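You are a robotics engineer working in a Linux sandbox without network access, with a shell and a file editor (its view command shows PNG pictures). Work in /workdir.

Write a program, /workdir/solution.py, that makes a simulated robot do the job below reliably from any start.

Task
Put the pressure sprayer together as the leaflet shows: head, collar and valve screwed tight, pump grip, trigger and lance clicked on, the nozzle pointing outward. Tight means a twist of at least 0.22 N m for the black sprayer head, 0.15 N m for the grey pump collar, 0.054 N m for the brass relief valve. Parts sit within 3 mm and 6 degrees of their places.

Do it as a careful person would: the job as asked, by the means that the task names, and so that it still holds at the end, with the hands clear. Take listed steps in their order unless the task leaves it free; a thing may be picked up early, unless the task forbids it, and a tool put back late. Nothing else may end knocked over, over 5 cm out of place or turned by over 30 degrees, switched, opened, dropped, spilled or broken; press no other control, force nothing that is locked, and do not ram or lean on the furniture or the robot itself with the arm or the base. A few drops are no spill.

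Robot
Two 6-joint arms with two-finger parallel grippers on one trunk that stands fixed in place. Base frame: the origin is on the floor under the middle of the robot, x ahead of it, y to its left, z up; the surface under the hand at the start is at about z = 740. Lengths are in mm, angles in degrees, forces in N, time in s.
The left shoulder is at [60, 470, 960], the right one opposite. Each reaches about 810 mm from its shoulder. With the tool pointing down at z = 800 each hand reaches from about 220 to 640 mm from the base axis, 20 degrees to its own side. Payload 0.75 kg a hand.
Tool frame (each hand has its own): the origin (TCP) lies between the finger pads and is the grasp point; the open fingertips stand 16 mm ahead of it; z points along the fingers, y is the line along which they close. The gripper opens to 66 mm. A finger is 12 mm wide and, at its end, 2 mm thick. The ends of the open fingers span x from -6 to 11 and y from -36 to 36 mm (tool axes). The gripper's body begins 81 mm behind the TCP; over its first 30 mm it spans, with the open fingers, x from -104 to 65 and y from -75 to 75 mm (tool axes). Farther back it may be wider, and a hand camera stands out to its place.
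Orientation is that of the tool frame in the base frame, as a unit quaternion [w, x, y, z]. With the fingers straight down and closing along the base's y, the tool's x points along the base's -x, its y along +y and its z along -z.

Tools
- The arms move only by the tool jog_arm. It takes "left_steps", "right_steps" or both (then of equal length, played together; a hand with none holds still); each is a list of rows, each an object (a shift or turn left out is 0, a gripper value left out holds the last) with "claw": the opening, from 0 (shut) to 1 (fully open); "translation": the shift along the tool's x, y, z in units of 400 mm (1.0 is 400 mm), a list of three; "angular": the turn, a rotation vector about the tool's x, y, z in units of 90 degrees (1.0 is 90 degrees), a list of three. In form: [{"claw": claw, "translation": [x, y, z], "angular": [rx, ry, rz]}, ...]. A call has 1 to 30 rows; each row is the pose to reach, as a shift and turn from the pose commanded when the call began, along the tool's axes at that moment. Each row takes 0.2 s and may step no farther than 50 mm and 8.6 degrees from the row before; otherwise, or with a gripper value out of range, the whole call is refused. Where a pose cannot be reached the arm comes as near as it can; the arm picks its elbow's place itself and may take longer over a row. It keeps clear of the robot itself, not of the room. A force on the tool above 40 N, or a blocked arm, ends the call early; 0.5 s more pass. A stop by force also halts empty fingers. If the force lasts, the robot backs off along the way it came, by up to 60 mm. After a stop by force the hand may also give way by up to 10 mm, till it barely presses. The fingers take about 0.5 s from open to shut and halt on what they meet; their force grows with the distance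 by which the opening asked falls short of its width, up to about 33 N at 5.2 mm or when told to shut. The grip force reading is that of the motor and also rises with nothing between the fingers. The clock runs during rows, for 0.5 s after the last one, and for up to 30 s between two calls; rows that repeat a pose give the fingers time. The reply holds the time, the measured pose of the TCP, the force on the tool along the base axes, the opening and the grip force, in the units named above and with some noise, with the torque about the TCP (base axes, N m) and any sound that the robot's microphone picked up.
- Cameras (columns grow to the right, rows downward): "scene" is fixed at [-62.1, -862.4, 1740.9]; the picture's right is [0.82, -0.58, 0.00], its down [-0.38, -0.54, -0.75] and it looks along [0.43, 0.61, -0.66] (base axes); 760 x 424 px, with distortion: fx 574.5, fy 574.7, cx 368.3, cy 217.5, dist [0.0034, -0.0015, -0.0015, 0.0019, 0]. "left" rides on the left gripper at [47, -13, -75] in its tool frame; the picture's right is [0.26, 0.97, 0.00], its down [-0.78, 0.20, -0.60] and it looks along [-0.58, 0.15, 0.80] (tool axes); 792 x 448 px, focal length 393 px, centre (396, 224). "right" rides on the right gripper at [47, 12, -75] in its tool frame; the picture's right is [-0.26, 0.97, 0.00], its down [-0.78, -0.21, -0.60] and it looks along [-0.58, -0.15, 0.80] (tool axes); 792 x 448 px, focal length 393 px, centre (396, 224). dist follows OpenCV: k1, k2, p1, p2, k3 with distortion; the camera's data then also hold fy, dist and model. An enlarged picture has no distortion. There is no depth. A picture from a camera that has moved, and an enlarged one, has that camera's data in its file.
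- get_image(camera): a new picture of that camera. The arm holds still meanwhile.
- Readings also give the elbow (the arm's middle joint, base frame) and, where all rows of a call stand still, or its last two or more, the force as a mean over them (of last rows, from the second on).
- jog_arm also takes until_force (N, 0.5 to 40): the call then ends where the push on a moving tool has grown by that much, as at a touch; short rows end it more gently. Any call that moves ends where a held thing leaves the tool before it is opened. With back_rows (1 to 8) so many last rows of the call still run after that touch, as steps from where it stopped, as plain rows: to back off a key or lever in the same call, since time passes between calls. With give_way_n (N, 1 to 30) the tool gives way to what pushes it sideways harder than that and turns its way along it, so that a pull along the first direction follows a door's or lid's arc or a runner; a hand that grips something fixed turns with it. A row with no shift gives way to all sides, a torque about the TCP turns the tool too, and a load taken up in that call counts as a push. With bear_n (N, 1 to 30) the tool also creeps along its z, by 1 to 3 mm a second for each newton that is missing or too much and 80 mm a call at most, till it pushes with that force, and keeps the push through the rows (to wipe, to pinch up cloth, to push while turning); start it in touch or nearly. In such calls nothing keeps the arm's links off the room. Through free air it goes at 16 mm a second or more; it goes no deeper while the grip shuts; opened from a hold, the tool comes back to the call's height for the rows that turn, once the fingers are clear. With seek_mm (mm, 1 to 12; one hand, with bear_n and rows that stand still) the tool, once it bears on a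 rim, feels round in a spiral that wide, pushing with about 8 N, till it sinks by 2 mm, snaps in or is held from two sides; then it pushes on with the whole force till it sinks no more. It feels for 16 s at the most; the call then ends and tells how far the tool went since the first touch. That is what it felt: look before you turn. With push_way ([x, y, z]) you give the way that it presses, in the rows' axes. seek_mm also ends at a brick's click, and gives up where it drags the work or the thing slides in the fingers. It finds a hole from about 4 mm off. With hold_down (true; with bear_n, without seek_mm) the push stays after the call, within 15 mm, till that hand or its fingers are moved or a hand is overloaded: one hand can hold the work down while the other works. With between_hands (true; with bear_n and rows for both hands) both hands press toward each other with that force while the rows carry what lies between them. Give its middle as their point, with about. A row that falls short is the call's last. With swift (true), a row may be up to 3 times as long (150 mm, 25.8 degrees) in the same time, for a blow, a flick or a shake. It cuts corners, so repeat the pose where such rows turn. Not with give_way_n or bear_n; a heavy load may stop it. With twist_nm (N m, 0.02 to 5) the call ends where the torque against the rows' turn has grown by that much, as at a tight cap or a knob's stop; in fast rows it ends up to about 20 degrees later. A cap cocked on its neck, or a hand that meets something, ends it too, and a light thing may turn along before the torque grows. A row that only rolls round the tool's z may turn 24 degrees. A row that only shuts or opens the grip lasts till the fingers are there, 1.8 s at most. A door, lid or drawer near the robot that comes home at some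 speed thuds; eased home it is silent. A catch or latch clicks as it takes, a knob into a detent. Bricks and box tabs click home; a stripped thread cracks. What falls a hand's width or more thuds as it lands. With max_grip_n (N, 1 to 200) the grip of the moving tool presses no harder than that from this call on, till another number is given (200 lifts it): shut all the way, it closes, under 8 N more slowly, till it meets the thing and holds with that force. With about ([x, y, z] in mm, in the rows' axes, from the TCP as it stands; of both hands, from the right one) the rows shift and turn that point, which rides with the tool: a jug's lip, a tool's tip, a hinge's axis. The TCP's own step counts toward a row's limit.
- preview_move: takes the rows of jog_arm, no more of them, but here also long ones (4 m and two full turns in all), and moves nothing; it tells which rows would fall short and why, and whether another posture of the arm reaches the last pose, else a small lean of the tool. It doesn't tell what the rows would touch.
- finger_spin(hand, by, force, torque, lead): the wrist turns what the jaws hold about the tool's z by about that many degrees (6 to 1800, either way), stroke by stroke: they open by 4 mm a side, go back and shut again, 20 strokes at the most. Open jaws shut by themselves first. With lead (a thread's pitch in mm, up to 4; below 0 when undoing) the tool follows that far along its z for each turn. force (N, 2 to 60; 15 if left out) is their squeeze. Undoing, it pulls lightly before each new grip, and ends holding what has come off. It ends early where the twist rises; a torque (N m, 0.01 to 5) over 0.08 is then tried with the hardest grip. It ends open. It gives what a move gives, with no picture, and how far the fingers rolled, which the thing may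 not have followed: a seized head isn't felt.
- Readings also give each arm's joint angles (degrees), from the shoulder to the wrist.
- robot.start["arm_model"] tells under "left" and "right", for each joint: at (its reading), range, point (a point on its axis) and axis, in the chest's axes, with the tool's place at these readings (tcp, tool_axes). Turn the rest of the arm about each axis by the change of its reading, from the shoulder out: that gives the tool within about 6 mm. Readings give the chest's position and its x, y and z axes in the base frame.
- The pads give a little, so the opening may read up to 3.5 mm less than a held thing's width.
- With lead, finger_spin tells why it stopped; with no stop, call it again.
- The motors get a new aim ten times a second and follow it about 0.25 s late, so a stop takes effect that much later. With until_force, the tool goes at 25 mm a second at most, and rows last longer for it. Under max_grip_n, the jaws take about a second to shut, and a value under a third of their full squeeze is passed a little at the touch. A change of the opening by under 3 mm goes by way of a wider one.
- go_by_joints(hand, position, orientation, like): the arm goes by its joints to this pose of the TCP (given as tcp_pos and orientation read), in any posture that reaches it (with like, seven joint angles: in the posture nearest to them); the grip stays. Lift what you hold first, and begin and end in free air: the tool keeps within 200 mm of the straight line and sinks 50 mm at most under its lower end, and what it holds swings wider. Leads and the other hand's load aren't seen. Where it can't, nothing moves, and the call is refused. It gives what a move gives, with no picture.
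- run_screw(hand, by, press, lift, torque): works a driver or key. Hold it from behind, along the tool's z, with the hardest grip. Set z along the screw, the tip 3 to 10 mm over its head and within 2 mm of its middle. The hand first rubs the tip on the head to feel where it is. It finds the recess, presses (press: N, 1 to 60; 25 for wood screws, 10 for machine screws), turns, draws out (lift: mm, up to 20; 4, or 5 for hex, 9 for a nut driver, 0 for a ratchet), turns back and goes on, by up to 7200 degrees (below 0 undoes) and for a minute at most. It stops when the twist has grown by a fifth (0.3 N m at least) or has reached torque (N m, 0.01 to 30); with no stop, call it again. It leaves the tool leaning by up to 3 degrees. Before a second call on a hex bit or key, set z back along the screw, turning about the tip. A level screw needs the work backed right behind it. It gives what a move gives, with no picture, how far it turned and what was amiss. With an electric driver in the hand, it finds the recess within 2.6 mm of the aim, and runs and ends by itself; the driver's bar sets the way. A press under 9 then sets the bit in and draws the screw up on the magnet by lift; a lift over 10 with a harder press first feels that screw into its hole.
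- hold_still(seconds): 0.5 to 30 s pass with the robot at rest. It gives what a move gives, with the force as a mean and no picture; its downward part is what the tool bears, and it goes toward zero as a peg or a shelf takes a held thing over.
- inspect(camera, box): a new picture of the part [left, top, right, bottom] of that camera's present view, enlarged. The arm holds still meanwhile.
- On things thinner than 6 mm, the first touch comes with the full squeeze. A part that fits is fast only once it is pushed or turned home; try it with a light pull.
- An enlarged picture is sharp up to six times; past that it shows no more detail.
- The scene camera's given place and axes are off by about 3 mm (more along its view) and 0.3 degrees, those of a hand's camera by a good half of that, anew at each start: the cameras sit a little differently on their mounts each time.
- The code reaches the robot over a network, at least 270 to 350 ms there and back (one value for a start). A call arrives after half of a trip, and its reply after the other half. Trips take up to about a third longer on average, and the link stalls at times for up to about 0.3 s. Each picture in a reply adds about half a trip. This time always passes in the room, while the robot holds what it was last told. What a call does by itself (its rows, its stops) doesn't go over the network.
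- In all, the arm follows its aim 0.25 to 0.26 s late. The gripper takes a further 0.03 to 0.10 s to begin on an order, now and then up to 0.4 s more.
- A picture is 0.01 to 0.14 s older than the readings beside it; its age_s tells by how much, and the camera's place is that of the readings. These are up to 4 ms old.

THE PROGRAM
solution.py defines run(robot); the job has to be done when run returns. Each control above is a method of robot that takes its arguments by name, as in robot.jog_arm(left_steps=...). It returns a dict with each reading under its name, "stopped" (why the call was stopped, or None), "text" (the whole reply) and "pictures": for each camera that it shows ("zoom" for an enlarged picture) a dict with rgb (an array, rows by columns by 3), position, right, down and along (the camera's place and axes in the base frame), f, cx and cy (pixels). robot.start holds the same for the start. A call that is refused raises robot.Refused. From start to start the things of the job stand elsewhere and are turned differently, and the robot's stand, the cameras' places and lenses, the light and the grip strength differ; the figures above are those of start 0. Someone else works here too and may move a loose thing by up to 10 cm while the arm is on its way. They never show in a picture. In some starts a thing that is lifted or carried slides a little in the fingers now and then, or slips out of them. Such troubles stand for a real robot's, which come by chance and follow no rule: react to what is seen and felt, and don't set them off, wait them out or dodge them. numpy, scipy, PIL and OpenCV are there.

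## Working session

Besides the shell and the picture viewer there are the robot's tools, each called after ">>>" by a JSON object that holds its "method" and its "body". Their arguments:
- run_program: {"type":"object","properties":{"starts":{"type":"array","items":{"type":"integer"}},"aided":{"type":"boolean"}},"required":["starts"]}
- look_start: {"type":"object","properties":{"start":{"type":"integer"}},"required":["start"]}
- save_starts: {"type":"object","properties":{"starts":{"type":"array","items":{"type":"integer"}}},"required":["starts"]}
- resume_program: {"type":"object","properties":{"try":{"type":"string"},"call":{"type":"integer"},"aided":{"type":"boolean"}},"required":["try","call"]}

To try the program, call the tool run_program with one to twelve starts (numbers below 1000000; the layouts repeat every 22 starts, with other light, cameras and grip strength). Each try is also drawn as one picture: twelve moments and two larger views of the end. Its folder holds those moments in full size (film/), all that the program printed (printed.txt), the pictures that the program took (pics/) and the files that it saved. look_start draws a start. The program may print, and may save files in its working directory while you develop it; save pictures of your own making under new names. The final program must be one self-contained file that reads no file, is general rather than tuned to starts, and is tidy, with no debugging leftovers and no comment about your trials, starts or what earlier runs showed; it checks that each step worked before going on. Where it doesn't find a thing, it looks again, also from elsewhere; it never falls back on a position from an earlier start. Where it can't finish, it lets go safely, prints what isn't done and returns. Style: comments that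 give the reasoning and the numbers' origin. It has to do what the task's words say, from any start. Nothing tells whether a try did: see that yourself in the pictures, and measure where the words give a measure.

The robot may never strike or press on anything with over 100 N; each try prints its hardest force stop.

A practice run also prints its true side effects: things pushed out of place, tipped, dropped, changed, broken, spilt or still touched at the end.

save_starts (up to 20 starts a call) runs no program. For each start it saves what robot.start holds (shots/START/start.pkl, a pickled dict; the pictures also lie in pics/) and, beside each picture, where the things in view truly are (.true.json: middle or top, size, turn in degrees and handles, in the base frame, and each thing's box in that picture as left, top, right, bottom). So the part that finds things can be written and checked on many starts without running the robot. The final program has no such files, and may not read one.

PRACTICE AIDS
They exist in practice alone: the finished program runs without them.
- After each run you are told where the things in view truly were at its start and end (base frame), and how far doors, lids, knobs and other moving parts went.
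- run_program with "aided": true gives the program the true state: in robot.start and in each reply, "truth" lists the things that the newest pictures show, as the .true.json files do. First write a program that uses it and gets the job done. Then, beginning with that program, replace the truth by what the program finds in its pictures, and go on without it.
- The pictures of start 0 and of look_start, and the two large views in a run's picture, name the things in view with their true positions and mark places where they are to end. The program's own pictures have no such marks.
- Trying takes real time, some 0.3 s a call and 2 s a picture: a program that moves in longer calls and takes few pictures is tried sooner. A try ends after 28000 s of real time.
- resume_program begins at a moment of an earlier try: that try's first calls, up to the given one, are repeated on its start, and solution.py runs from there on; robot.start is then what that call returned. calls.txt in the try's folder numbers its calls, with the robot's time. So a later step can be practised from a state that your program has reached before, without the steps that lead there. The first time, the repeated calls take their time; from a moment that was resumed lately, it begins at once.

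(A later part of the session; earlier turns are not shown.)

```bash
cd /workdir && cat src/60_pilot.py src/65_grasps.py src/70_eyes.py
```

```text
# --------------------------------------------------------------------------------------
# Moving among the things
# --------------------------------------------------------------------------------------

ROOM = 20.0         # kept clear in long moves: the soft arm strays by up to 11 mm
TRUNK = Union(block((-500, 170), (-650, 650), (0, 832)),        # the plate that carries both arms
              block((-500, -200), (-650, 650), (0, 2000)))      # the post behind them
PLANTS_X = 230.0    # pot plants stand farther than this beyond the board's middle
LEVERS = np.array([600, 500, 400, 200, 200, 100])       # mm that the hand moves for a radian of each joint


class Pilot:
    """Plans and makes the arms' moves so that nothing is touched."""

    def __init__(self, rig, world):
        self.rig, self.world = rig, world
        self.random = np.random.default_rng(0)

    def gauge(self, arm, opening=None, ignore=(), alone=False):
        """A function that tells for given joints how far the arm and its load are from everything.

        By default the hand is as it is now. `alone` leaves the other arm out.
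        """
        opening = max(arm.width, arm.opening) if opening is None else opening
        load = None if arm.load in ignore else arm.load
        other = self.rig.other(arm)
        other_body, other_hand = other.body(other.joints, other.width), carry(other.tool, hand_skin(other.width))
        things = [thing for thing in self.world.things if thing not in ignore and thing is not load and thing.radius < 150]
        skins = [carry(thing.pose, thing.skin) for thing in things]
        centres, radii = np.array([thing.centre for thing in things]), np.array([thing.radius for thing in things])
        leaflet = Placed(self.world.fixtures["leaflet"].shape, self.world.board.local)
        own = np.vstack([hand_skin(opening)] + ([carry(load.local, load.skin[::3])] if load else []))

        def room(joints):
            tool, fingers, bulk = arm.tool_at(joints), arm.fingers(joints, opening), arm.bulk(joints)
            if load:
                fingers = Union(fingers, Placed(load.shape, tool @ load.local))
            points, body = carry(tool, own), Union(fingers, bulk)
            # The fingertips may just brush the table, or they could not take a lying rod.
            gaps = [(points[:, 2] - self.world.ground(points, 3.0)).min() + 1.5, leaflet.distance(points).min(), 50,
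                    TRUNK.distance(points).min() - 12, self.world.board.local[0, 3] + PLANTS_X - points[:, 0].max()]
            if not alone:
                gaps += [other_body.distance(points).min() - 5, body.distance(other_hand).min() - 5]
            near = np.flatnonzero(body.distance(centres) - radii < min(gaps) + 10)
            if len(near):
                skin = np.vstack([skins[i] for i in near])
                gaps += [fingers.distance(skin).min(), bulk.distance(skin).min() - 10]      # only fingers need go close
            return min(gaps)

        return room

    def route(self, arm, goal):
        """Waypoints to these joints: straight, else over the things, else by a random tree from each end."""
        room, start = self.gauge(arm), arm.joints
        tools = arm.tool_at(start), arm.tool_at(goal)
        gaps = min(room(start), 14), min(room(goal), 14)

        def is_free(*waypoints):
            """Close to its ends the path may come as near to things as the ends themselves do."""
            for a, b in zip(waypoints, waypoints[1:]):
                for joints in a + spaced(abs(b - a) @ LEVERS, 25) * (b - a):
                    allowed = [gap - 2 + 0.15 * norm((arm.tool_at(joints) - end)[:3, 3]) for end, gap in zip(tools, gaps)]
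                    if room(joints) < min(ROOM, *allowed):
                        return False
            return True

        def detours():
            yield []
            for back, rise in itertools.product((0, 50), (30, 70, 120, 180, 250)):
                top = min(tool[2, 3] for tool in tools) + rise
                backed = [tool @ shift(z=-back) for tool in tools]
                high = [shift(z=max(0, top - tool[2, 3])) @ tool for tool in backed]
                yield [arm.joints_for(tool) for tool in (backed[0], *high, backed[1])]
                yield [joints - [0, max(0, top - tool[2, 3]) / 500, 0, 0, 0, 0] for joints, tool in zip((start, goal), tools)]

        for between in detours():
            if all(joints is not None for joints in between) and is_free(start, *between, goal):
                return [*between, goal]
        trees = [[start]], [[goal]]         # each branch is listed as its whole path from the root
        for _ in range(400):
            wish = start + self.random.uniform() * (goal - start) + self.random.normal([0, -0.2, 0, 0, 0, 0], 0.35)
            if arm.joints_for(arm.tool_at(wish)) is not None and room(wish) > ROOM:
                branches = [min(tree, key=lambda path: abs(path[-1] - wish) @ LEVERS) for tree in trees]
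                joined = [is_free(branch[-1], wish) for branch in branches]
                if all(joined):
                    return [*branches[0][1:], wish, *branches[1][::-1]]
                for tree, branch in itertools.compress(zip(trees, branches), joined):
                    tree.append([*branch, wish])
        return None

    def travel(self, arm, tool, ask=True):
        """A long move. The other arm goes out of the way if it has to."""
        goal, other = arm.joints_for(tool), self.rig.other(arm)
        if goal is None:
            raise NoWay(f"a pose is out of the {arm.side} arm's reach")
        crowded = self.gauge(arm)(goal) < min(self.gauge(arm, alone=True)(goal), ROOM) or self.apart(arm, goal) < 2 * ROOM
        waypoints = None if crowded and ask else self.route(arm, goal)
        if waypoints is None and ask:
            if not other.load:
                self.park(other)
            waypoints = self.route(arm, goal)
        if waypoints is None:
            raise NoWay(f"there is no free way for the {arm.side} arm")
        self.fly(arm, waypoints)

    @staticmethod
    def fly(arm, waypoints):
        arm.follow([joints - SAG for joints in waypoints], 0.6 if arm.load else 1.0, rest=1)

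    def approach(self, arm, tool, back):
        """Comes to `back` mm short of this pose; where it is tight there, the last stretch is slow and straight."""
        room, far = self.gauge(arm, alone=True), back
        while (arm.joints_for(tool @ shift(z=-far - 10)) is not None and far < back + 50
               and room(arm.joints_for(tool @ shift(z=-far), -2)) < 12):
            far += 10
        self.travel(arm, tool @ shift(z=-far))
        if far > back:
            arm.settle(tool @ shift(z=-far), spread(2, np.array([2, 2, 4])))
            self.glide(arm, tool @ shift(z=-back))

    def apart(self, arm, joints):
        """How far the hand would be from the other arm."""
        other = self.rig.other(arm)
        return other.body(other.joints, other.width).distance(carry(arm.tool_at(joints), hand_skin(FULL_OPENING))).min()

    @staticmethod
    def glide(arm, tool, pace=0.3):
        """A short straight move; the aim keeps its present lead over the joints."""
        start, joints = arm.tool, arm.joints
        count = int(norm(tool[:3, 3] - start[:3, 3]) / 12) + 1
        line = [arm.joints_for(blend(start, tool, (i + 1) / count), -1.5) for i in range(count)]
        if any(step is None for step in line):
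            raise NoWay(f"a straight move leads out of the {arm.side} arm's reach")
        middle, waypoints = arm.solve(arm.aim) - arm.slack - joints, []
        for before, step in zip([joints] + line, line):
            waypoints.append(step + middle + STICTION * np.clip((step - before) / np.radians(0.2), -1, 1))
        arm.follow([waypoints[0] - line[0] + joints] + waypoints, pace, rest=1)

    def park(self, arm):
        if norm((arm.tool - mirrored(arm, *PARKED))[:3, 3]) > 30:
            self.travel(arm, mirrored(arm, *PARKED), ask=False)

    def back_off(self, arm):
        """Draws the empty hand back along its fingers until it could open freely, or as far as it can."""
        room, target = self.gauge(arm, FULL_OPENING, alone=True), None
        for back in range(10, 101, 10):
            joints = arm.joints_for(arm.tool @ shift(z=-back), -1)
            if joints is None:
                break
            target = arm.tool_at(joints)
            if back >= 35 and room(joints) > 10:
                break
        self.glide(arm, shift(z=30) @ arm.tool if target is None else target)

    def watch(self, arm, points, distance=220.0, elevation=25.0, unlike=(), ignore=()):
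        """Takes the free hand to where its camera sees these points well, and not along `unlike`."""
        arm.opening = FULL_OPENING
        middle, room, found = points.mean(0), self.gauge(arm), []
        other = self.rig.other(arm)
        blockers = Union(other.body(other.joints, other.width), *[Placed(thing.shape, thing.pose) for thing in self.world.things
                         if thing not in ignore and norm(thing.centre - middle) < thing.radius + distance])
        sight = unit(np.array([0, 0, 20]) - arm.mount[:3, 3])       # the gap between the open fingertips
        for azimuth, pitch, roll in itertools.product(range(-180, 180, 15), range(25, 125, 12), (0, 180)):
            axes = tool_axes(azimuth, pitch, roll)
            way = axes @ sight
            for far in (distance, 1.4 * distance):
                eye = middle - far * way
                joints = arm.joints_for(pose(axes, eye - axes @ arm.mount[:3, 3]), 3) if way[2] < 0 else None
                if joints is not None:
                    cost = (abs(np.degrees(np.arcsin(-way[2])) - elevation) / 25 + far / distance + norm(joints - arm.joints) / 3
                            + sum(3 * (unit(way[:2]) @ seen[:2] / max(norm(seen[:2]), 0.4)) ** 4 for seen in unlike))
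                    found.append((cost, len(found), joints, eye))
        best = []
        for cost, index, joints, eye in sorted(found):
            if len(best) > 4 and cost > sorted(best)[4][0]:
                break
            if room(joints) > ROOM + 10:
                best.append((cost + 6 * blockers.hides(points, eye).mean(), index, joints))
        for _, _, joints in sorted(best)[:5]:
            if waypoints := self.route(arm, joints):
                return self.fly(arm, waypoints)
        raise NoWay(f"the {arm.side} hand finds no place to look from")


# --------------------------------------------------------------------------------------
# Choosing the hand and the grasp
# --------------------------------------------------------------------------------------

PAD_X = 4.0     # the middle of the pads near the fingertips, along the tool's x


class Hold:
    """A place to take a part: `height` up its axis and `aside` of it, where it is `width` thick.

    `depth` is the pads' spot along the tool's z; `cost` ranks the hold among the part's others.
    """

    def __init__(self, height, width, depth, cost=0.0, aside=0.0, squeeze=200):
        self.height, self.width, self.depth, self.cost = height, width, depth, cost
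        self.aside, self.squeeze = aside, squeeze
        self.opening = min(FULL_OPENING, width + 18)

    def grasp(self, azimuth, pitch, roll):
        """The tool's pose in the part's frame. At pitch 90 it comes along the axis, from the top."""
        return shift(z=self.height) @ pose(tool_axes(azimuth, pitch, roll)) @ shift(-PAD_X, self.aside, -self.depth)


# For each part the best pitch and the holds. Long parts go in from high up, where the arm
# reaches only with a flatter hand. Deep holds come first, as they outlast a slide. The seal is
# taken lightly by its wall, so that it stays round.
HOLDS = {
    "flask": (60, [Hold(141, 42.4, 10), Hold(117, 53.8, 6, cost=0.6)]),
    "strainer": (70, [Hold(86.5, 42, 4), Hold(86.5, 42, 10, cost=1)]),
    "seal": (90, [Hold(2.1, 4, depth, cost, aside, squeeze=12) for aside in (19.2, -19.2) for depth, cost in ((13, 0), (15.5, 2))]),
    "head": (75, [Hold(34, 52, 7), Hold(57.5, 33, 11, cost=1)]),
    "barrel": (60, [Hold(116.5, 32.2, 4), Hold(116.5, 32.2, 10, cost=1)]),
    "rod": (60, [Hold(133, 8, 7), Hold(133, 8, 13.5, cost=1.5)]),
    "collar": (75, [Hold(9, 42.2, 10), Hold(11.5, 42.2, 10, cost=0.7)]),
    "grip": (75, [Hold(20.5, 38, 6), Hold(21, 38, 12, cost=1)]),
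    "valve": (65, [Hold(16, 15.8, 10), Hold(18, 15.8, 13, cost=1)]),
    "trigger": (75, [Hold(16.5, 20.6, 11), Hold(16.5, 20.6, 13, cost=1)]),
    "lance": (70, [Hold(26, 15.6, 8), Hold(25, 15.6, 11, cost=1)]),
}


def far_side(grasp):
    """In a ring's frame, the level direction from the pads that hold its wall to the opposite wall."""
    return -unit(carry(grasp, (PAD_X, 0, 13)) * [1, 1, 0])


def arriving(part, grasp):
    """The tool's pose in the frame of the part's place. The seal arrives with its far side dipped."""
    return pose(turn(np.cross(UP, far_side(grasp)) * np.radians(12))) @ grasp if part.name == "seal" else grasp


def strain(arm, tool):
    """How awkward a pose is for the arm: near a limit, the stretched elbow or the straight wrist."""
    joints = arm.joints_for(tool, 1.5)
    if joints is None:
        return np.inf
    _, shoulder, elbow, forearm, wrist, roll = np.degrees(joints)
    return (max(0, shoulder - 66) / 3 + max(0, 42 - elbow) / 15 + 0.4 * (forearm / 90) ** 2
            + max(0, 35 - wrist) / 15 + max(0, wrist - 110) / 10 + (roll / 170) ** 4)


def fits_hand(part, hold, grasp):
    """Whether the hand, on its way in and while it shuts, touches the part with the pads alone."""
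    for width, back in ((hold.width + 1, 0), (hold.opening, 0), (hold.opening, 15), (hold.opening, 35)):
        hand = Union(PALM, *[Placed(FINGER, frame) for frame in finger_frames(width)])
        if Placed(hand, grasp @ shift(z=-back)).distance(part.skin).min() < (3 if width == hold.opening else -0.5):
            return False
    return True


class Plan:
    """Which arm takes a part by which hold and grasp, and how the part arrives turned about its axis."""

    def __init__(self, cost, arm, hold, grasp, yaw):
        self.cost, self.arm, self.hold, self.grasp, self.yaw = cost, arm, hold, grasp, yaw


def plan_grasps(pilot, part, goals, any_yaw=True, pitches=(90, 80, 70, 60, 50, 45, 40, 35, 30, 20, 10, 0)):
    """The ways to take the part where it is and bring it to each goal, the best first."""
    options = []
    best_pitch, holds = HOLDS[part.name]
    for arm, hold, pitch, roll in itertools.product(pilot.rig.arms.values(), holds, pitches, (0, 180)):
        # A standing part is reached farthest straight from the shoulder, a lying one best from above.
        way = UP if abs(part.pose[2, 2]) < 0.8 else arm.shoulder - part.centre
        azimuths = np.arange(0, 360, 15) + heading(way @ part.pose[:3, :3])
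        grasps = [hold.grasp(azimuth, pitch, roll) for azimuth in azimuths]
        picks = [strain(arm, part.pose @ grasp) if (part.pose @ grasp)[2, 2] < -0.25 else np.inf for grasp in grasps]
        if min(picks) == np.inf:
            continue
        arrivals = [arriving(part, grasp) for grasp in grasps]
        places = [max(strain(arm, goal @ grasp) for goal in goals) for grasp in arrivals]
        # The hand's own camera sees the part's foot only within these angles from the tool's axis.
        foot = inverse(grasps[0])[:3, 3] - arm.mount[:3, 3]
        blind = not 10 < np.degrees(np.arctan2(-foot[0], foot[2])) < 60
        for i, pick in enumerate(picks):
            for j in range(len(grasps)) if any_yaw else [i]:
                cost = 0.5 * pick + places[j] + hold.cost + abs(pitch - best_pitch) / 40 + roll / 400 + 0.6 * blind
                if cost < np.inf:
                    options.append((cost, arm, hold, grasps[i], arrivals[j], azimuths[j] - azimuths[i]))
    gauges, rooms = {}, {}

    def room(arm, hold, grasp, picking):
        opening, frame = (hold.opening, part.pose) if picking else (hold.width + 8, goals[-1])
        if (arm, opening) not in gauges:
            gauges[arm, opening] = pilot.gauge(arm, opening, [part], alone=True)
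        key = arm, picking, id(grasp)
        if key not in rooms:
            rooms[key] = np.inf if not picking or fits_hand(part, hold, grasp) else -1
            for back in (0, 20, 45):
                joints = arm.joints_for(frame @ grasp @ shift(z=-back)) if rooms[key] > 0 else None
                rooms[key] = -1 if joints is None else min(rooms[key], gauges[arm, opening](joints))
        return rooms[key]

    plans = []
    for cost, arm, hold, taken, given, yaw in sorted(options, key=lambda option: option[0]):
        if len(plans) > 3 and cost > plans[3].cost:
            break
        if room(arm, hold, taken, True) > 0.8 and room(arm, hold, given, False) > 0.5:
            cost += 3 / room(arm, hold, taken, True) + 1 / room(arm, hold, given, False)
            rivals = [plan for plan in plans if plan.grasp is taken and plan.arm is arm]
            if all(cost < rival.cost for rival in rivals):
                plans = [plan for plan in plans if plan not in rivals] + [Plan(cost, arm, hold, taken, yaw)]
                plans.sort(key=lambda plan: plan.cost)
    return plans[:4]


# --------------------------------------------------------------------------------------
# Looking for things and at them
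# --------------------------------------------------------------------------------------

SEEN = 0.42     # in enlarged pictures a part matches by 0.45 to 0.9, an empty place by under 0.35


def doubt(thing, tilt, mm, yaw=None):
    """The spread of a thing's pose. The turn of a round thing about its axis can't be seen."""
    return spread([tilt, tilt, 0 if thing.turned else tilt if yaw is None else yaw], np.array(mm))


def ring(frame, radius, heights):
    return carry(frame, np.vstack([Lathe.circle(1, 0.6) * radius + UP * height for height in heights]))


class Eyes:
    """Keeps the world's things where the cameras see them."""

    def __init__(self, rig, world, pilot):
        self.rig, self.world, self.pilot = rig, world, pilot
        self.boards = {}

    def survey(self):
        """Looks over the table with all cameras, calibrates them and finds the board and the parts."""
        rig, world = self.rig, self.world
        for arm in rig.arms.values():
            arm.follow([arm.joints_for(mirrored(arm, *PARKED))])
            arm.go(arm.joints_for(mirrored(arm, *PARKED)))
        for rise in (0, 15, 30):
            views = [rig.look("scene")] + [rig.zoom("scene", middle, 190) for middle in SCENE_DETAILS]
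            for arm in rig.arms.values():
                for stop in [shift(z=rise) @ mirrored(arm, *stop) for stop in SURVEY]:
                    if arm.joints_for(stop) is not None:
                        arm.follow([arm.joints_for(stop)], rest=1)
                        views.append(rig.look(arm.side))
                arm.follow([arm.joints_for(mirrored(arm, *PARKED))])
            views = [view for view in views if view is not None]
            sightings, points = calibrate(rig, views)
            if min(sightings[side] for side in SIDES) > 150:
                break
        else:
            raise Trouble("the cameras show too little to calibrate them")
        tints = [Tints(view, self.boards) for view in views]
        world.find_board(tints)
        points = points[world.on_table(points)]
        level(rig, views, points, world.ground(points))
        world.fit_board(views)
        # Large parts come first: what is found hides no longer as a small part of its colour.
        for part in sorted(world.parts.values(), key=lambda part: (part.name not in HOLDERS, -part.radius)):
            world.find(part, tints)
        for part in world.parts.values():
            if part.local is None and world.find(part, tints) <= FOUND:
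                self.seek(part)

    def views(self, arms, points, margin=8.0):
        """Enlarged pictures of the points from those of these hands that see them."""
        views = [self.rig.zoom(arm.side, points, margin) for arm in arms]
        if not any(views):
            raise Trouble("no hand's camera looks that way")
        return [view for view in views if view is not None]

    def fit(self, views, doubts):
        """Fits the things to the views, and returns those that are seen. The others stay where they were."""
        before = {thing: thing.local for thing in doubts}
        quality = Fit(views, doubts, self.world.things).quality
        for thing in doubts:
            if quality[thing] < SEEN:
                thing.local = before[thing]
        return [thing for thing in doubts if quality[thing] >= SEEN]

    def search(self, views, thing, guesses, doubts):
        """Fits the thing from the few guesses whose edges lie closest to the pictures'. True if it is seen."""
        before, merits, best = thing.local, [], (SEEN, None)
        for thing.local in guesses:
            sightings = [Sighting(view, thing, self.world.things, 12.0) for view in views]
            near = np.concatenate([(s.strengths * np.exp(-s.offsets ** 2 / 8)).max(1, initial=0) for s in sightings])
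            merits.append(near.sum() / (len(near) + 10))
        for index in np.argsort(merits)[:-5:-1]:
            thing.local = guesses[index]
            quality = Fit(views, {thing: doubts}, self.world.things).quality[thing]
            if quality > best[0]:
                best = quality, thing.local
        thing.local = before if best[1] is None else best[1]
        return best[1] is not None

    def look_in_hand(self, arm, others=()):
        """Measures how the part sits in the fingers; it may have slid down or swung about the pads."""
        part = arm.load
        views = self.views([arm, *others], carry(part.pose, part.skin), 20)
        if not self.fit(views, {part: doubt(part, 4, 2.5)}):
            pads, down = np.add(PADS, (PAD_X, 0, 0)), -arm.tool[2, :3]
            guesses = [pose(turn_y(np.radians(angle)), pads + slide * down) @ shift(*-pads) @ part.local
                       for angle in range(-72, 73, 6) for slide in (0, 4, 8)]
            if not self.search(views, part, guesses, doubt(part, 4, 2.0)):
                raise Trouble(f"the {part.name} is not to be seen in the fingers")

    def look_round(self, points, distance, elevation, picture, ignore=()):
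        """Two pictures of the points from differing sides, by the nearest hands that are free."""
        arms = sorted((arm for arm in self.rig.arms.values() if not arm.load),
                      key=lambda arm: norm(arm.shoulder - points.mean(0)))
        views = []
        for arm in arms:
            with contextlib.suppress(NoWay):
                while len(views) < 2:
                    unlike = [unit(points.mean(0) - view.frame[:3, 3]) for view in views]
                    self.pilot.watch(arm, points, distance, elevation, unlike, ignore)
                    views += picture(arm)
        return views

    def confirm(self, part):
        """Looks closely at a loose part. True if it is there."""
        points = carry(part.pose, part.skin[::len(part.skin) // 20])
        views = self.look_round(points, 170 + 2 * part.radius, 45, lambda arm: self.views([arm], points, 15), [part])
        return bool(views and self.fit(views, {part: doubt(part, 4, 2.5)}))

    def scan(self, points, distance, elevation, ignore=()):
        """The colours in wide pictures of the table round these points."""
        views = self.look_round(points, distance, elevation, lambda arm: [self.rig.look(arm.side)], ignore)
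        views.append(self.rig.zoom("scene", points.mean(0), 190))
        return [Tints(view, self.boards) for view in views if view is not None]

    def seek(self, part, near=None):
        """Finds a loose part anew: first round a point, then all over the table."""
        part.local = part.arm = None
        board = self.world.board.local
        areas = [carry(board, (x, y, 0)) for y in (-420, -140, 140, 420) for x in (-230, 20)]
        if near is not None:
            areas = [np.r_[near[:2], TABLE_Z]] + sorted(areas, key=lambda area: norm(area - near))
        tints = []
        for area in areas:
            tints += self.scan(ring(shift(*area), 70, [15]), 300, 55)
            if self.world.find(part, tints) > FOUND and self.confirm(part):
                return
            part.local = None
        raise Lost(f"the {part.name} is nowhere to be seen on the table")
```

```bash
cd /workdir && cat src/75_hands.py src/80_sprayer.py src/85_screwing.py
```

```text
# --------------------------------------------------------------------------------------
# Taking parts and putting them down
# --------------------------------------------------------------------------------------

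STEADY = 24.0       # degrees: a part is put down only in a way that it doesn't easily fall from


class Hands:
    """Takes loose parts, however they lie, and lets go of them again."""

    def __init__(self, rig, world, pilot, eyes):
        self.rig, self.world, self.pilot, self.eyes = rig, world, pilot, eyes

    def take(self, part, goals, any_yaw=True):
        """Grasps the part so that it can be brought to the goals, and returns the plan."""
        for _ in range(5):
            plans = plan_grasps(self.pilot, part, goals, any_yaw)
            if not plans:
                self.turn_over(part, goals, any_yaw)
            elif plan := self.grasp(part, plans):
                return plan
        raise Trouble(f"the {part.name} could not be taken")

    def grasp(self, part, plans):
        """Follows the first plan that has a free way. If the part has moved, finds it and returns None."""
        for plan in plans:
            with contextlib.suppress(NoWay):
                plan.arm.opening = plan.hold.opening
                self.pilot.approach(plan.arm, part.pose @ plan.grasp, 45)
                break
        else:
            raise Trouble(f"there is no free way to the {part.name}")
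        arm, hold, expected = plan.arm, plan.hold, part.centre
        # Someone may move the part while the hand is on its way, so it is looked at twice more.
        for back, tolerance in ((20, spread(2, 2.5)), (0, spread(1.5, 1.3))):
            views = self.eyes.views([arm], carry(part.pose, part.skin))
            across = np.hypot(0.7, 1.5 * norm(part.pose[:2, :3].T))     # it rests, so its height is known best
            if not self.eyes.fit(views, {part: doubt(part, 1, across, 2)}) or norm(part.centre - expected) > 8:
                self.pilot.back_off(arm)
                self.eyes.seek(part, expected)
                return None
            target = part.pose @ plan.grasp @ shift(z=-back)
            self.pilot.glide(arm, target)
            arm.settle(target, tolerance)
        arm.set_fingers(hold.width + 5)
        arm.set_fingers(0, rows=3, max_grip_n=hold.squeeze)
        # The pads give, so the opening reads up to 3.5 mm less than the width.
        if not max(1.0, hold.width - 4.5) < arm.width < hold.width + 2.5:
            raise Trouble(f"the fingers shut to {arm.width:.0f} mm on the {part.name}, not to {hold.width:.0f}")
        part.local, part.arm, arm.load = inverse(arm.tool) @ part.pose, arm, part
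        return plan

    def lift(self, arm):
        """High enough to clear the board's cups."""
        rises = [rise for rise in (45, 35, 25) if arm.joints_for(shift(z=rise) @ arm.tool, -1) is not None]
        self.pilot.glide(arm, shift(z=rises[0]) @ arm.tool if rises else arm.tool @ shift(z=-40))

    def release(self, arm):
        part = arm.load
        arm.relax()
        part.local, part.arm, arm.load = part.pose, None, None
        self.open(arm, arm.width + 9)
        self.pilot.back_off(arm)

    @staticmethod
    def open(arm, opening):
        arm.set_fingers(opening, rows=3, max_grip_n=200)

    def free_spots(self, part, wish):
        """Level places with room for the part and a hand, the nearest to `wish` first."""
        spots = carry(self.world.board.local, list(itertools.product(range(-250, 61, 30), range(-360, 361, 30), [0])))
        spots[:, 2] = self.world.ground(spots)
        clear = self.world.clearance(spots, [part]) - part.radius
        usable = (abs(self.world.off_board(spots)) > 0.7 * part.radius + 10) & (clear > 10)
        cost = norm(spots - wish) + 8 * np.maximum(0, 60 - clear)
        return spots[usable][np.argsort(cost[usable])]

    def put(self, arm, place):
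        """Sets the held part down in this pose."""
        part = arm.load
        self.pilot.travel(arm, shift(z=30) @ place @ inverse(part.local))
        self.eyes.look_in_hand(arm)
        for rise in (8, -1):
            self.pilot.glide(arm, shift(z=rise) @ place @ inverse(part.local))
            arm.settle(shift(z=rise) @ place @ inverse(part.local), spread(2, np.array([4, 4, 2])), tries=3)
        self.release(arm)
        part.local = place

    def put_aside(self, arm):
        """Sets the held part down in a way that this grasp allows: steadily if it can be, else on its foot."""
        part = arm.load
        room = self.pilot.gauge(arm, arm.width + 9, [part], alone=True)
        turns = [spin(yaw) for yaw in range(0, 360, 15)]
        steady = [rest @ each for rest in part.rests(STEADY) for each in (turns if part.turned else turns[:1])]
        for rests, spot in itertools.product((steady, turns), self.free_spots(part, part.centre)[:40:4]):
            places = [shift(*spot) @ rest for rest in rests]
            costs = [strain(arm, place @ inverse(part.local)) + strain(arm, shift(z=30) @ place @ inverse(part.local))
                     - 3 * place[2, 2] for place in places]
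            for index in np.argsort(costs):
                if costs[index] < np.inf and room(arm.joints_for(places[index] @ inverse(part.local))) > 0:
                    return self.put(arm, places[index])
        raise Trouble(f"there is no place to put the {part.name} down")

    def turn_over(self, part, goals, any_yaw):
        """No single grasp will do, so the part is first laid down where and how the next one will."""
        now, middle = part.local, carry(self.world.board.local, (-110, 0, 0))
        for wish in ((part.centre + middle) / 2, middle):
            spot, found = self.free_spots(part, wish)[0], []
            for rest in [rest for rest in part.rests(STEADY) if rest[2, 2] > -0.5]:
                place = shift(*spot) @ rest
                if round(heading(rest[:3, 0])) % 45 == 0:
                    first = plan_grasps(self.pilot, part, [shift(z=30) @ place, place], part.turned, range(80, -61, -20))
                    part.local = place
                    second = first and plan_grasps(self.pilot, part, goals, any_yaw)
                    part.local = now
                    if second:
                        found.append((first[0].cost + second[0].cost, first, place))
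            if found:
                _, plans, place = min(found, key=lambda way: way[0])
                if plan := self.grasp(part, plans):
                    self.lift(plan.arm)
                    self.put(plan.arm, place @ spin(plan.yaw))
                return
        raise Trouble(f"no grasp reaches the {part.name} where it lies")


# --------------------------------------------------------------------------------------
# The sprayer as it grows
# --------------------------------------------------------------------------------------

class Step:
    """How a part goes on. Heights are those of the part's foot above the flask's, read from pictures.

    seat: its height when home; `aside` of the flask's axis, along the head's x.
    mouths: the heights at which it has to find its way into or over another part, and that part.
    rest: how far above its seat it is let go. There a screw rests on its thread, and a tube slides home.
    play: how closely it is centred over a mouth.
    depth: how far it has to sink there before it can't be sitting on a chamfer.
    """

    def __init__(self, seat, mouths, rest=0.0, aside=0.0, play=0.6, depth=3.0, clicks=False):
        self.seat, self.mouths, self.rest, self.aside = seat, mouths, rest, aside
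        self.play, self.depth, self.clicks = play, depth, clicks


STEPS = {
    "strainer": Step(65, [(150, "flask")], rest=13, play=0.9, depth=8),
    "seal": Step(153, [(161, "strainer")], rest=7),
    "head": Step(136, [(157.2, "seal"), (150, "flask")], rest=10, play=0.7),
    "barrel": Step(83, [(198, "head")], rest=13, play=1.0, depth=8),
    "rod": Step(87, [(201, "barrel")], rest=4, play=0.7, depth=8),
    "collar": Step(188.9, [(215, "rod"), (201, "head")], rest=7.7, play=0.7),
    "grip": Step(214.3, [(229, "rod")], clicks=True),
    "valve": Step(173.15, [(182, "head")], rest=4, aside=VALVE_HOLE),
    "trigger": Step(173, [(182, "head")], aside=TRIGGER_HOLE, clicks=True),
    "lance": Step(167.8, [(182, "head")], aside=LANCE_HOLE, clicks=True),
}


class Sprayer:
    """The flask and the parts that are home on it. It stands free, so it is measured again and again."""

    def __init__(self, world, eyes):
        self.eyes, self.parts = eyes, world.parts
        self.flask, self.head = world.parts["flask"], world.parts["head"]
        self.fitted = []

    @property
    def anchor(self):
        """The part by which the whole is located."""
        return self.head if self.head in self.fitted else self.flask

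    def frame(self, part=None):
        """The upright frame at the flask's foot, as this part shows it; x points to the lance."""
        part = part or self.anchor
        top = carry(part.pose, UP * part.skin[:, 2].max())
        foot = part.pose[2, 3] - (STEPS[part.name].seat if part.name in STEPS else 0)
        return shift(*top[:2], foot) @ spin(heading(self.head.pose[:3, 0]) if self.head in self.fitted else 0)

    def place(self, part, height, by=None):
        """The pose of the part at this height over its seat's axis."""
        return self.frame(by) @ shift(STEPS[part.name].aside, 0, height)

    def offset(self, part):
        """The part's pose in the frame of its seat."""
        return inverse(self.place(part, STEPS[part.name].seat)) @ part.pose

    def align(self):
        """Takes all fitted parts along to where the anchor was seen."""
        frame = self.frame()
        self.flask.local = frame
        for part in self.fitted:
            part.local = frame @ shift(STEPS[part.name].aside, 0, STEPS[part.name].seat)

    def add(self, part):
        self.fitted.append(part)
        self.align()

    def outline(self):
        """Points round the sprayer's upper half, whichever way its handle points."""
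        return ring(self.frame(), 88 if self.head.arm is None and self.holds(self.head) else 45, [90, 215])

    def holds(self, part):
        """Whether the part has found its way in."""
        step, offset = STEPS[part.name], self.offset(part)
        return norm(offset[:2, 3]) < 5 and -3 < offset[2, 3] < step.mouths[-1][0] - step.seat - step.depth + 1.8 and offset[2, 2] > 0.98

    def locate(self, arms):
        """Measures the sprayer from these hands. It may have been turned on the table, or moved."""
        views, flask = self.eyes.views(arms, self.outline()), self.flask
        self.stand(self.frame()[:3, 3])
        if self.anchor is flask:
            seen = any(self.eyes.fit(views, {flask: doubt(flask, 0, [mm, mm, 0.7])}) for mm in (3, 12))
        elif not (seen := self.find_head(views, 0.7)) and self.eyes.fit(views, {flask: doubt(flask, 0, [12, 12, 0.7])}):
            self.stand(flask.pose[:3, 3])
            seen = self.find_head(views, 0.7)
        if not seen:
            self.seek()
            raise Trouble("the sprayer is not where it stood")
        self.align()
        return views

    def stand(self, spot):
        """Notes that the sprayer stands on the table here. Its cone alone would let the height drift."""
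        foot = shift(*spot[:2], self.eyes.world.ground(spot))
        self.anchor.local = foot @ spin(self.heading) @ shift(z=STEPS["head"].seat * (self.anchor is self.head))
        self.align()

    def find_head(self, views, height_doubt):
        """Most of the head looks the same all round, so its handle alone has to match too."""
        head = self.head
        doubts = doubt(head, 0, [3, 3, height_doubt], 3)
        if self.eyes.fit(views, {head: doubts}):
            sightings = [Sighting(view, head, self.eyes.world.things, 1.2) for view in views]
            matches = np.concatenate([s.matches()[norm((s.points - head.pose[:3, 3])[:, :2]) > 30] for s in sightings])
            if matches.sum() / (len(matches) + 5) > SEEN:
                return True
        return self.eyes.search(views, head, [head.local @ spin(yaw) for yaw in range(0, 360, 6)], doubts)

    @property
    def heading(self):
        return heading(self.frame()[:3, 0])

    def turn(self, angle):
        """Notes a turn of the whole sprayer."""
        self.head.local = self.head.local @ spin(angle)
        self.align()

    def seek(self):
        """Looks round the sprayer's last place for the flask's body; its neck may be covered."""
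        body = Thing("flask", Lathe(*FLASK_BODY, (0, 133)), self.flask.colour)
        poses = {part: part.local for part in [self.flask, *self.fitted]}
        tints = self.eyes.scan(ring(self.frame(), 100, [20, 150]), 380, 35, poses)
        for part in poses:
            part.local = None
        self.eyes.world.find(body, tints)
        for part, local in poses.items():
            part.local = local
        if body.local is not None and body.local[2, 2] > 0.95:
            self.stand(body.local[:3, 3])
        elif body.local is not None and self.fitted:
            raise Lost("the sprayer lies on its side")

    def look_at(self, part, arms):
        """Measures a part that was let go on the sprayer. True if it is seen to have found its way in."""
        step, yaw = STEPS[part.name], spin(heading(self.offset(part)[:3, 0]))
        low, high = (self.place(part, height) @ yaw for height in (step.seat, step.seat + step.rest))
        points = np.vstack([carry(frame, part.skin) for frame in (low, high)])
        views = self.eyes.views(arms, points[points[:, 2] > self.frame()[2, 3] + step.mouths[-1][0] - 15], 22)
        guesses = [self.place(part, height) @ yaw for height in np.arange(step.seat, min(step.mouths[0][0], step.seat + 30) + 1, 1.5)]
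        if not self.eyes.search(views, part, guesses + [part.local], doubt(part, 2, 1.5)):
            return False
        anchor = self.anchor
        self.eyes.fit(views, {part: doubt(part, 1, 0.7), anchor: doubt(anchor, 0, [1.5, 1.5, 1], 1.5)})
        self.align()
        return self.holds(part)


# --------------------------------------------------------------------------------------
# Screwing
# --------------------------------------------------------------------------------------

class Thread:
    """A screwed part's lead (mm a turn) and the twist that the task asks for (N m), and how it is turned.

    The hand comes from above, presses with `press` N and rolls by `span` degrees. The pressed
    flask holds about 0.03 N m for each newton and then turns on the table; that makes a clutch,
    set to some twice the twist asked, which keeps the thread from stripping.
    """

    def __init__(self, lead, twist, hold, press, span, lean=0.0):
        self.lead, self.twist, self.hold, self.press, self.span, self.lean = lead, twist, hold, press, span, lean


# The valve stands 21 mm from the pump grip: there the hand leans away, and its strokes are short.
THREADS = {
    "head": Thread(4.0, 0.22, Hold(37, 52, 8), press=14, span=330),
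    "collar": Thread(3.0, 0.15, Hold(11, 42.4, 9), press=11, span=330),
    "valve": Thread(1.25, 0.054, Hold(19.5, 15.8, 10), press=8, span=40, lean=11),
}
ROLL_LIMIT = 168.0      # the wrist rolls 175 degrees each way
SEATED = 2.5            # a gap is measured to about 1 mm


def push(sprayer, part, force):
    """A downward force on the part that points into the flask's foot, and so doesn't tip it."""
    step = STEPS[part.name]
    return force * (sprayer.frame()[:3, :3] @ [-0.6 * step.aside / step.seat, 0, -1])


def screwing_pose(sprayer, part, frame, roll, back):
    """The tool round the part, with the wrist's axis through it. At roll 0 the fingers shut across the handle."""
    thread, towards = THREADS[part.name], heading(sprayer.head.pose[:3, 0])
    return (shift(*carry(frame, UP * thread.hold.height)) @ pose(tool_axes(towards, 90 - thread.lean, roll))
            @ shift(z=-thread.hold.depth - back))


def best_screwing(sprayer, part, arms):
    """The least strain with which the part can be screwed as the sprayer stands, and the arm and roll for it."""
    seat = sprayer.place(part, STEPS[part.name].seat)
    ways = [(sum(min(9, strain(arm, screwing_pose(sprayer, part, seat, roll + by, back))) for by, back in ((-20, 40), (20, 0))), arm, roll)
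            for arm in arms for roll in (0, 180)]
    return min(ways, key=lambda way: way[0])


class Screwer:
    """Screws one part down from where it rests on its thread; the other hand watches."""

    def __init__(self, job, part):
        self.pilot, self.eyes, self.sprayer = job.pilot, job.eyes, job.sprayer
        self.part, self.thread = part, THREADS[part.name]
        self.opening = min(FULL_OPENING, self.thread.hold.width * 1.2 + 4.5)
        _, self.arm, self.side = best_screwing(self.sprayer, part, job.rig.arms.values())
        self.watcher = job.rig.other(self.arm)
        # Where the handle or the valve is in the fingers' circle, they rise to wind back.
        self.hemmed = part is self.sprayer.head or job.world.parts["valve"] in self.sprayer.fitted

    def grip_pose(self, roll, back=0.0):
        return screwing_pose(self.sprayer, self.part, self.part.pose, roll, back)

    def first_roll(self):
        """The roll at which a stroke begins, and how far the wrist can turn from there."""
        if self.thread.lean:
            return self.side - self.thread.span / 2, self.thread.span
        wrist = np.degrees(self.arm.solve(self.grip_pose(0))[5] - self.arm.errors[5])
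        roll = -ROLL_LIMIT - wrist
        if self.hemmed:
            roll += max(0, (-roll + 15) % 180 - 30)     # within 15 degrees of square to the handle
        return roll, min(self.thread.span, ROLL_LIMIT - wrist - roll)

    @staticmethod
    def rolling(aim, angle):
        """Rows that roll the hand. It winds back (below 0) faster than it screws."""
        count = int(abs(angle) / (10 if angle > 0 else 22)) + 1
        return [aim @ spin(angle * (i + 1) / count) for i in range(count)]

    def take_place(self):
        """Brings the open fingers round the part, wound back. Returns how far they can turn."""
        arm, (roll, span) = self.arm, self.first_roll()
        target = self.grip_pose(roll)
        joints = arm.joints_for(target, -1)
        if joints is None:
            raise NoWay(f"the {self.part.name} is out of the reach of an upright hand")
        if norm((arm.tool - target)[:3, 3]) > 40:
            arm.opening = self.opening
            self.pilot.approach(arm, target, 25)
        elif abs(joints[5] - arm.joints[5]) > 0.1:
            arm.send(self.rolling(arm.aim, np.degrees(joints[5] - arm.joints[5])))
        if norm((arm.tool - target)[:3, 3]) > 12:
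            arm.settle(self.grip_pose(roll, 22), spread(3, np.array([2, 2, 6])))
            self.pilot.glide(arm, target)
        arm.settle(target, spread(np.array([1.5, 1.5, 4]), np.array([1.2, 1.2, 1.6])))
        return span

    def strokes(self, angle, count=1):
        """Shuts, presses, turns, eases and opens; between strokes the hand winds back."""
        arm, rows = self.arm, []
        arm.relax()
        eased = arm.aim
        pressed = arm.chain(arm.pressing(arm.joints, push(self.sprayer, self.part, self.thread.press)))[2]
        between = [blend(eased, pressed, share) for share in np.linspace(0, 1, int(self.thread.press / 4) + 2)[1:]]
        for stroke in range(count):
            rows += [(aim, self.opening) for aim in self.rolling(eased @ spin(angle), -angle) + [eased] if stroke]
            rows += [(aim, 0) for aim in [eased, *between, *self.rolling(pressed, angle)]]
            rows += [(aim @ spin(angle), 0) for aim in [*between[::-1], eased, eased]]
            rows.append((eased @ spin(angle), self.opening))
        arm.send(*zip(*rows), max_grip_n=200)
        self.turned(angle * count)

    def turned(self, angle):
        descent = np.clip(self.gap, 0, self.thread.lead * angle / 360)
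        self.part.local = self.part.local @ spin(-angle) @ shift(z=-descent)
        if self.hemmed:
            self.pilot.glide(self.arm, self.arm.tool @ shift(z=-25))

    def mean_twist(self, count, angle):
        """Turns on in small steps, and averages the readings, which scatter by 0.04 N m."""
        twists = []
        for _ in range(count):
            self.arm.send(self.rolling(self.arm.aim, angle / count))
            twists.append(self.arm.reading("moment")[2])
        return np.mean(twists)

    def tighten(self):
        """One slow stroke. Returns the twist that the part bore, beyond the wrist's own friction."""
        arm, count = self.arm, 4 if self.thread.twist > 0.1 else 10
        friction = self.mean_twist(count // 2, 12)
        arm.send(self.rolling(arm.aim, -12))
        arm.relax()
        arm.set_fingers(0, max_grip_n=200)
        arm.follow([arm.pressing(arm.joints, push(self.sprayer, self.part, self.thread.press))], 0.15, rest=1)
        arm.send(self.rolling(arm.aim, 10))
        twist = self.mean_twist(count, 25) - friction
        arm.relax()
        Hands.open(arm, self.opening)
        self.turned(35)
        return twist

    def look(self):
        """Follows the sprayer, which walks a little with each stroke. Returns the part's height over its seat."""
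        sprayer, part, arms = self.sprayer, self.part, [self.arm, self.watcher]
        if part is sprayer.head:
            if not sprayer.find_head(self.eyes.views(arms, sprayer.outline()), 2.0):
                raise Trouble("the head is no longer seen on its thread")
            sprayer.stand(part.pose[:3, 3])
            return self.gap
        gap, views = self.gap, sprayer.locate(arms)
        part.local = sprayer.place(part, STEPS[part.name].seat + gap)
        if self.thread.lean:
            views = self.eyes.views(arms, carry(part.pose, part.skin), 20)
        # The fingers hide the valve's foot, so there the height is left to the count of turns.
        doubts = {part: doubt(part, 0.5, [1, 1, 0 if self.thread.lean else 2]), sprayer.head: doubt(sprayer.head, 0, 0.7, 1)}
        if part not in self.eyes.fit(views, doubts) or not sprayer.holds(part):
            raise Trouble(f"the {part.name} is no longer seen on its thread")
        sprayer.align()
        return self.gap

    @property
    def gap(self):
        return self.sprayer.offset(self.part)[2, 3]

    def begin(self):
        """Takes both hands to their places, and returns the gap."""
        sprayer = self.sprayer
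        self.take_place()
        points = carry(sprayer.head.pose, sprayer.head.skin[::len(sprayer.head.skin) // 40])
        self.pilot.watch(self.watcher, points, 300, 20, ignore=[self.part, sprayer.flask, *sprayer.fitted])
        return self.look()

    def run_down(self, angle):
        """Quick strokes; short ones go four at a time."""
        while angle > 20:
            span = self.take_place()
            count = min(round(angle / span), 4) if self.thread.lean else 1
            self.strokes(min(span, angle + 20), count)
            angle -= span * count
            self.look()

    def run(self):
        """Runs the part down by what its gap calls for and then feels the twist, until that is high enough."""
        thread, name = self.thread, self.part.name
        gap = self.begin()
        angle, twists = 360 * gap / thread.lead, [0.0]
        for _ in range(9):
            self.run_down(angle)
            if self.gap > max(SEATED, gap - 0.5 * thread.lead * angle / 360):
                raise Trouble(f"the {name} doesn't go down its thread")
            self.take_place()
            twists.append(self.tighten())
            gap = self.look()
            # A twist just over the mark may be noise, unless it comes twice.
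            if twists[-1] > thread.twist + 0.12 or min(twists[-2:]) > thread.twist < 0.85 * np.mean(twists[-2:]):
                break
            angle = 0 if twists[-1] > 0.8 * thread.twist else max(100, 360 * gap / thread.lead)
        else:
            raise Trouble(f"the {name} doesn't get tight")
        self.pilot.back_off(self.arm)
        if thread.lean and not self.sprayer.look_at(self.part, [self.watcher, self.arm]):
            raise Trouble(f"the {name} is no longer seen on its thread")

    def turn_sprayer(self, angle):
        """Turns the whole sprayer by this tight part, in the direction that tightens it."""
        wanted = self.sprayer.heading - angle
        self.begin()
        for _ in range(4):
            angle = (self.sprayer.heading - wanted + 20) % 360 - 20
            if angle < 8:
                break
            angle = min(angle + 3, self.take_place())
            self.strokes(angle)
            self.sprayer.turn(-angle)
            self.look()
        self.pilot.back_off(self.arm)
```

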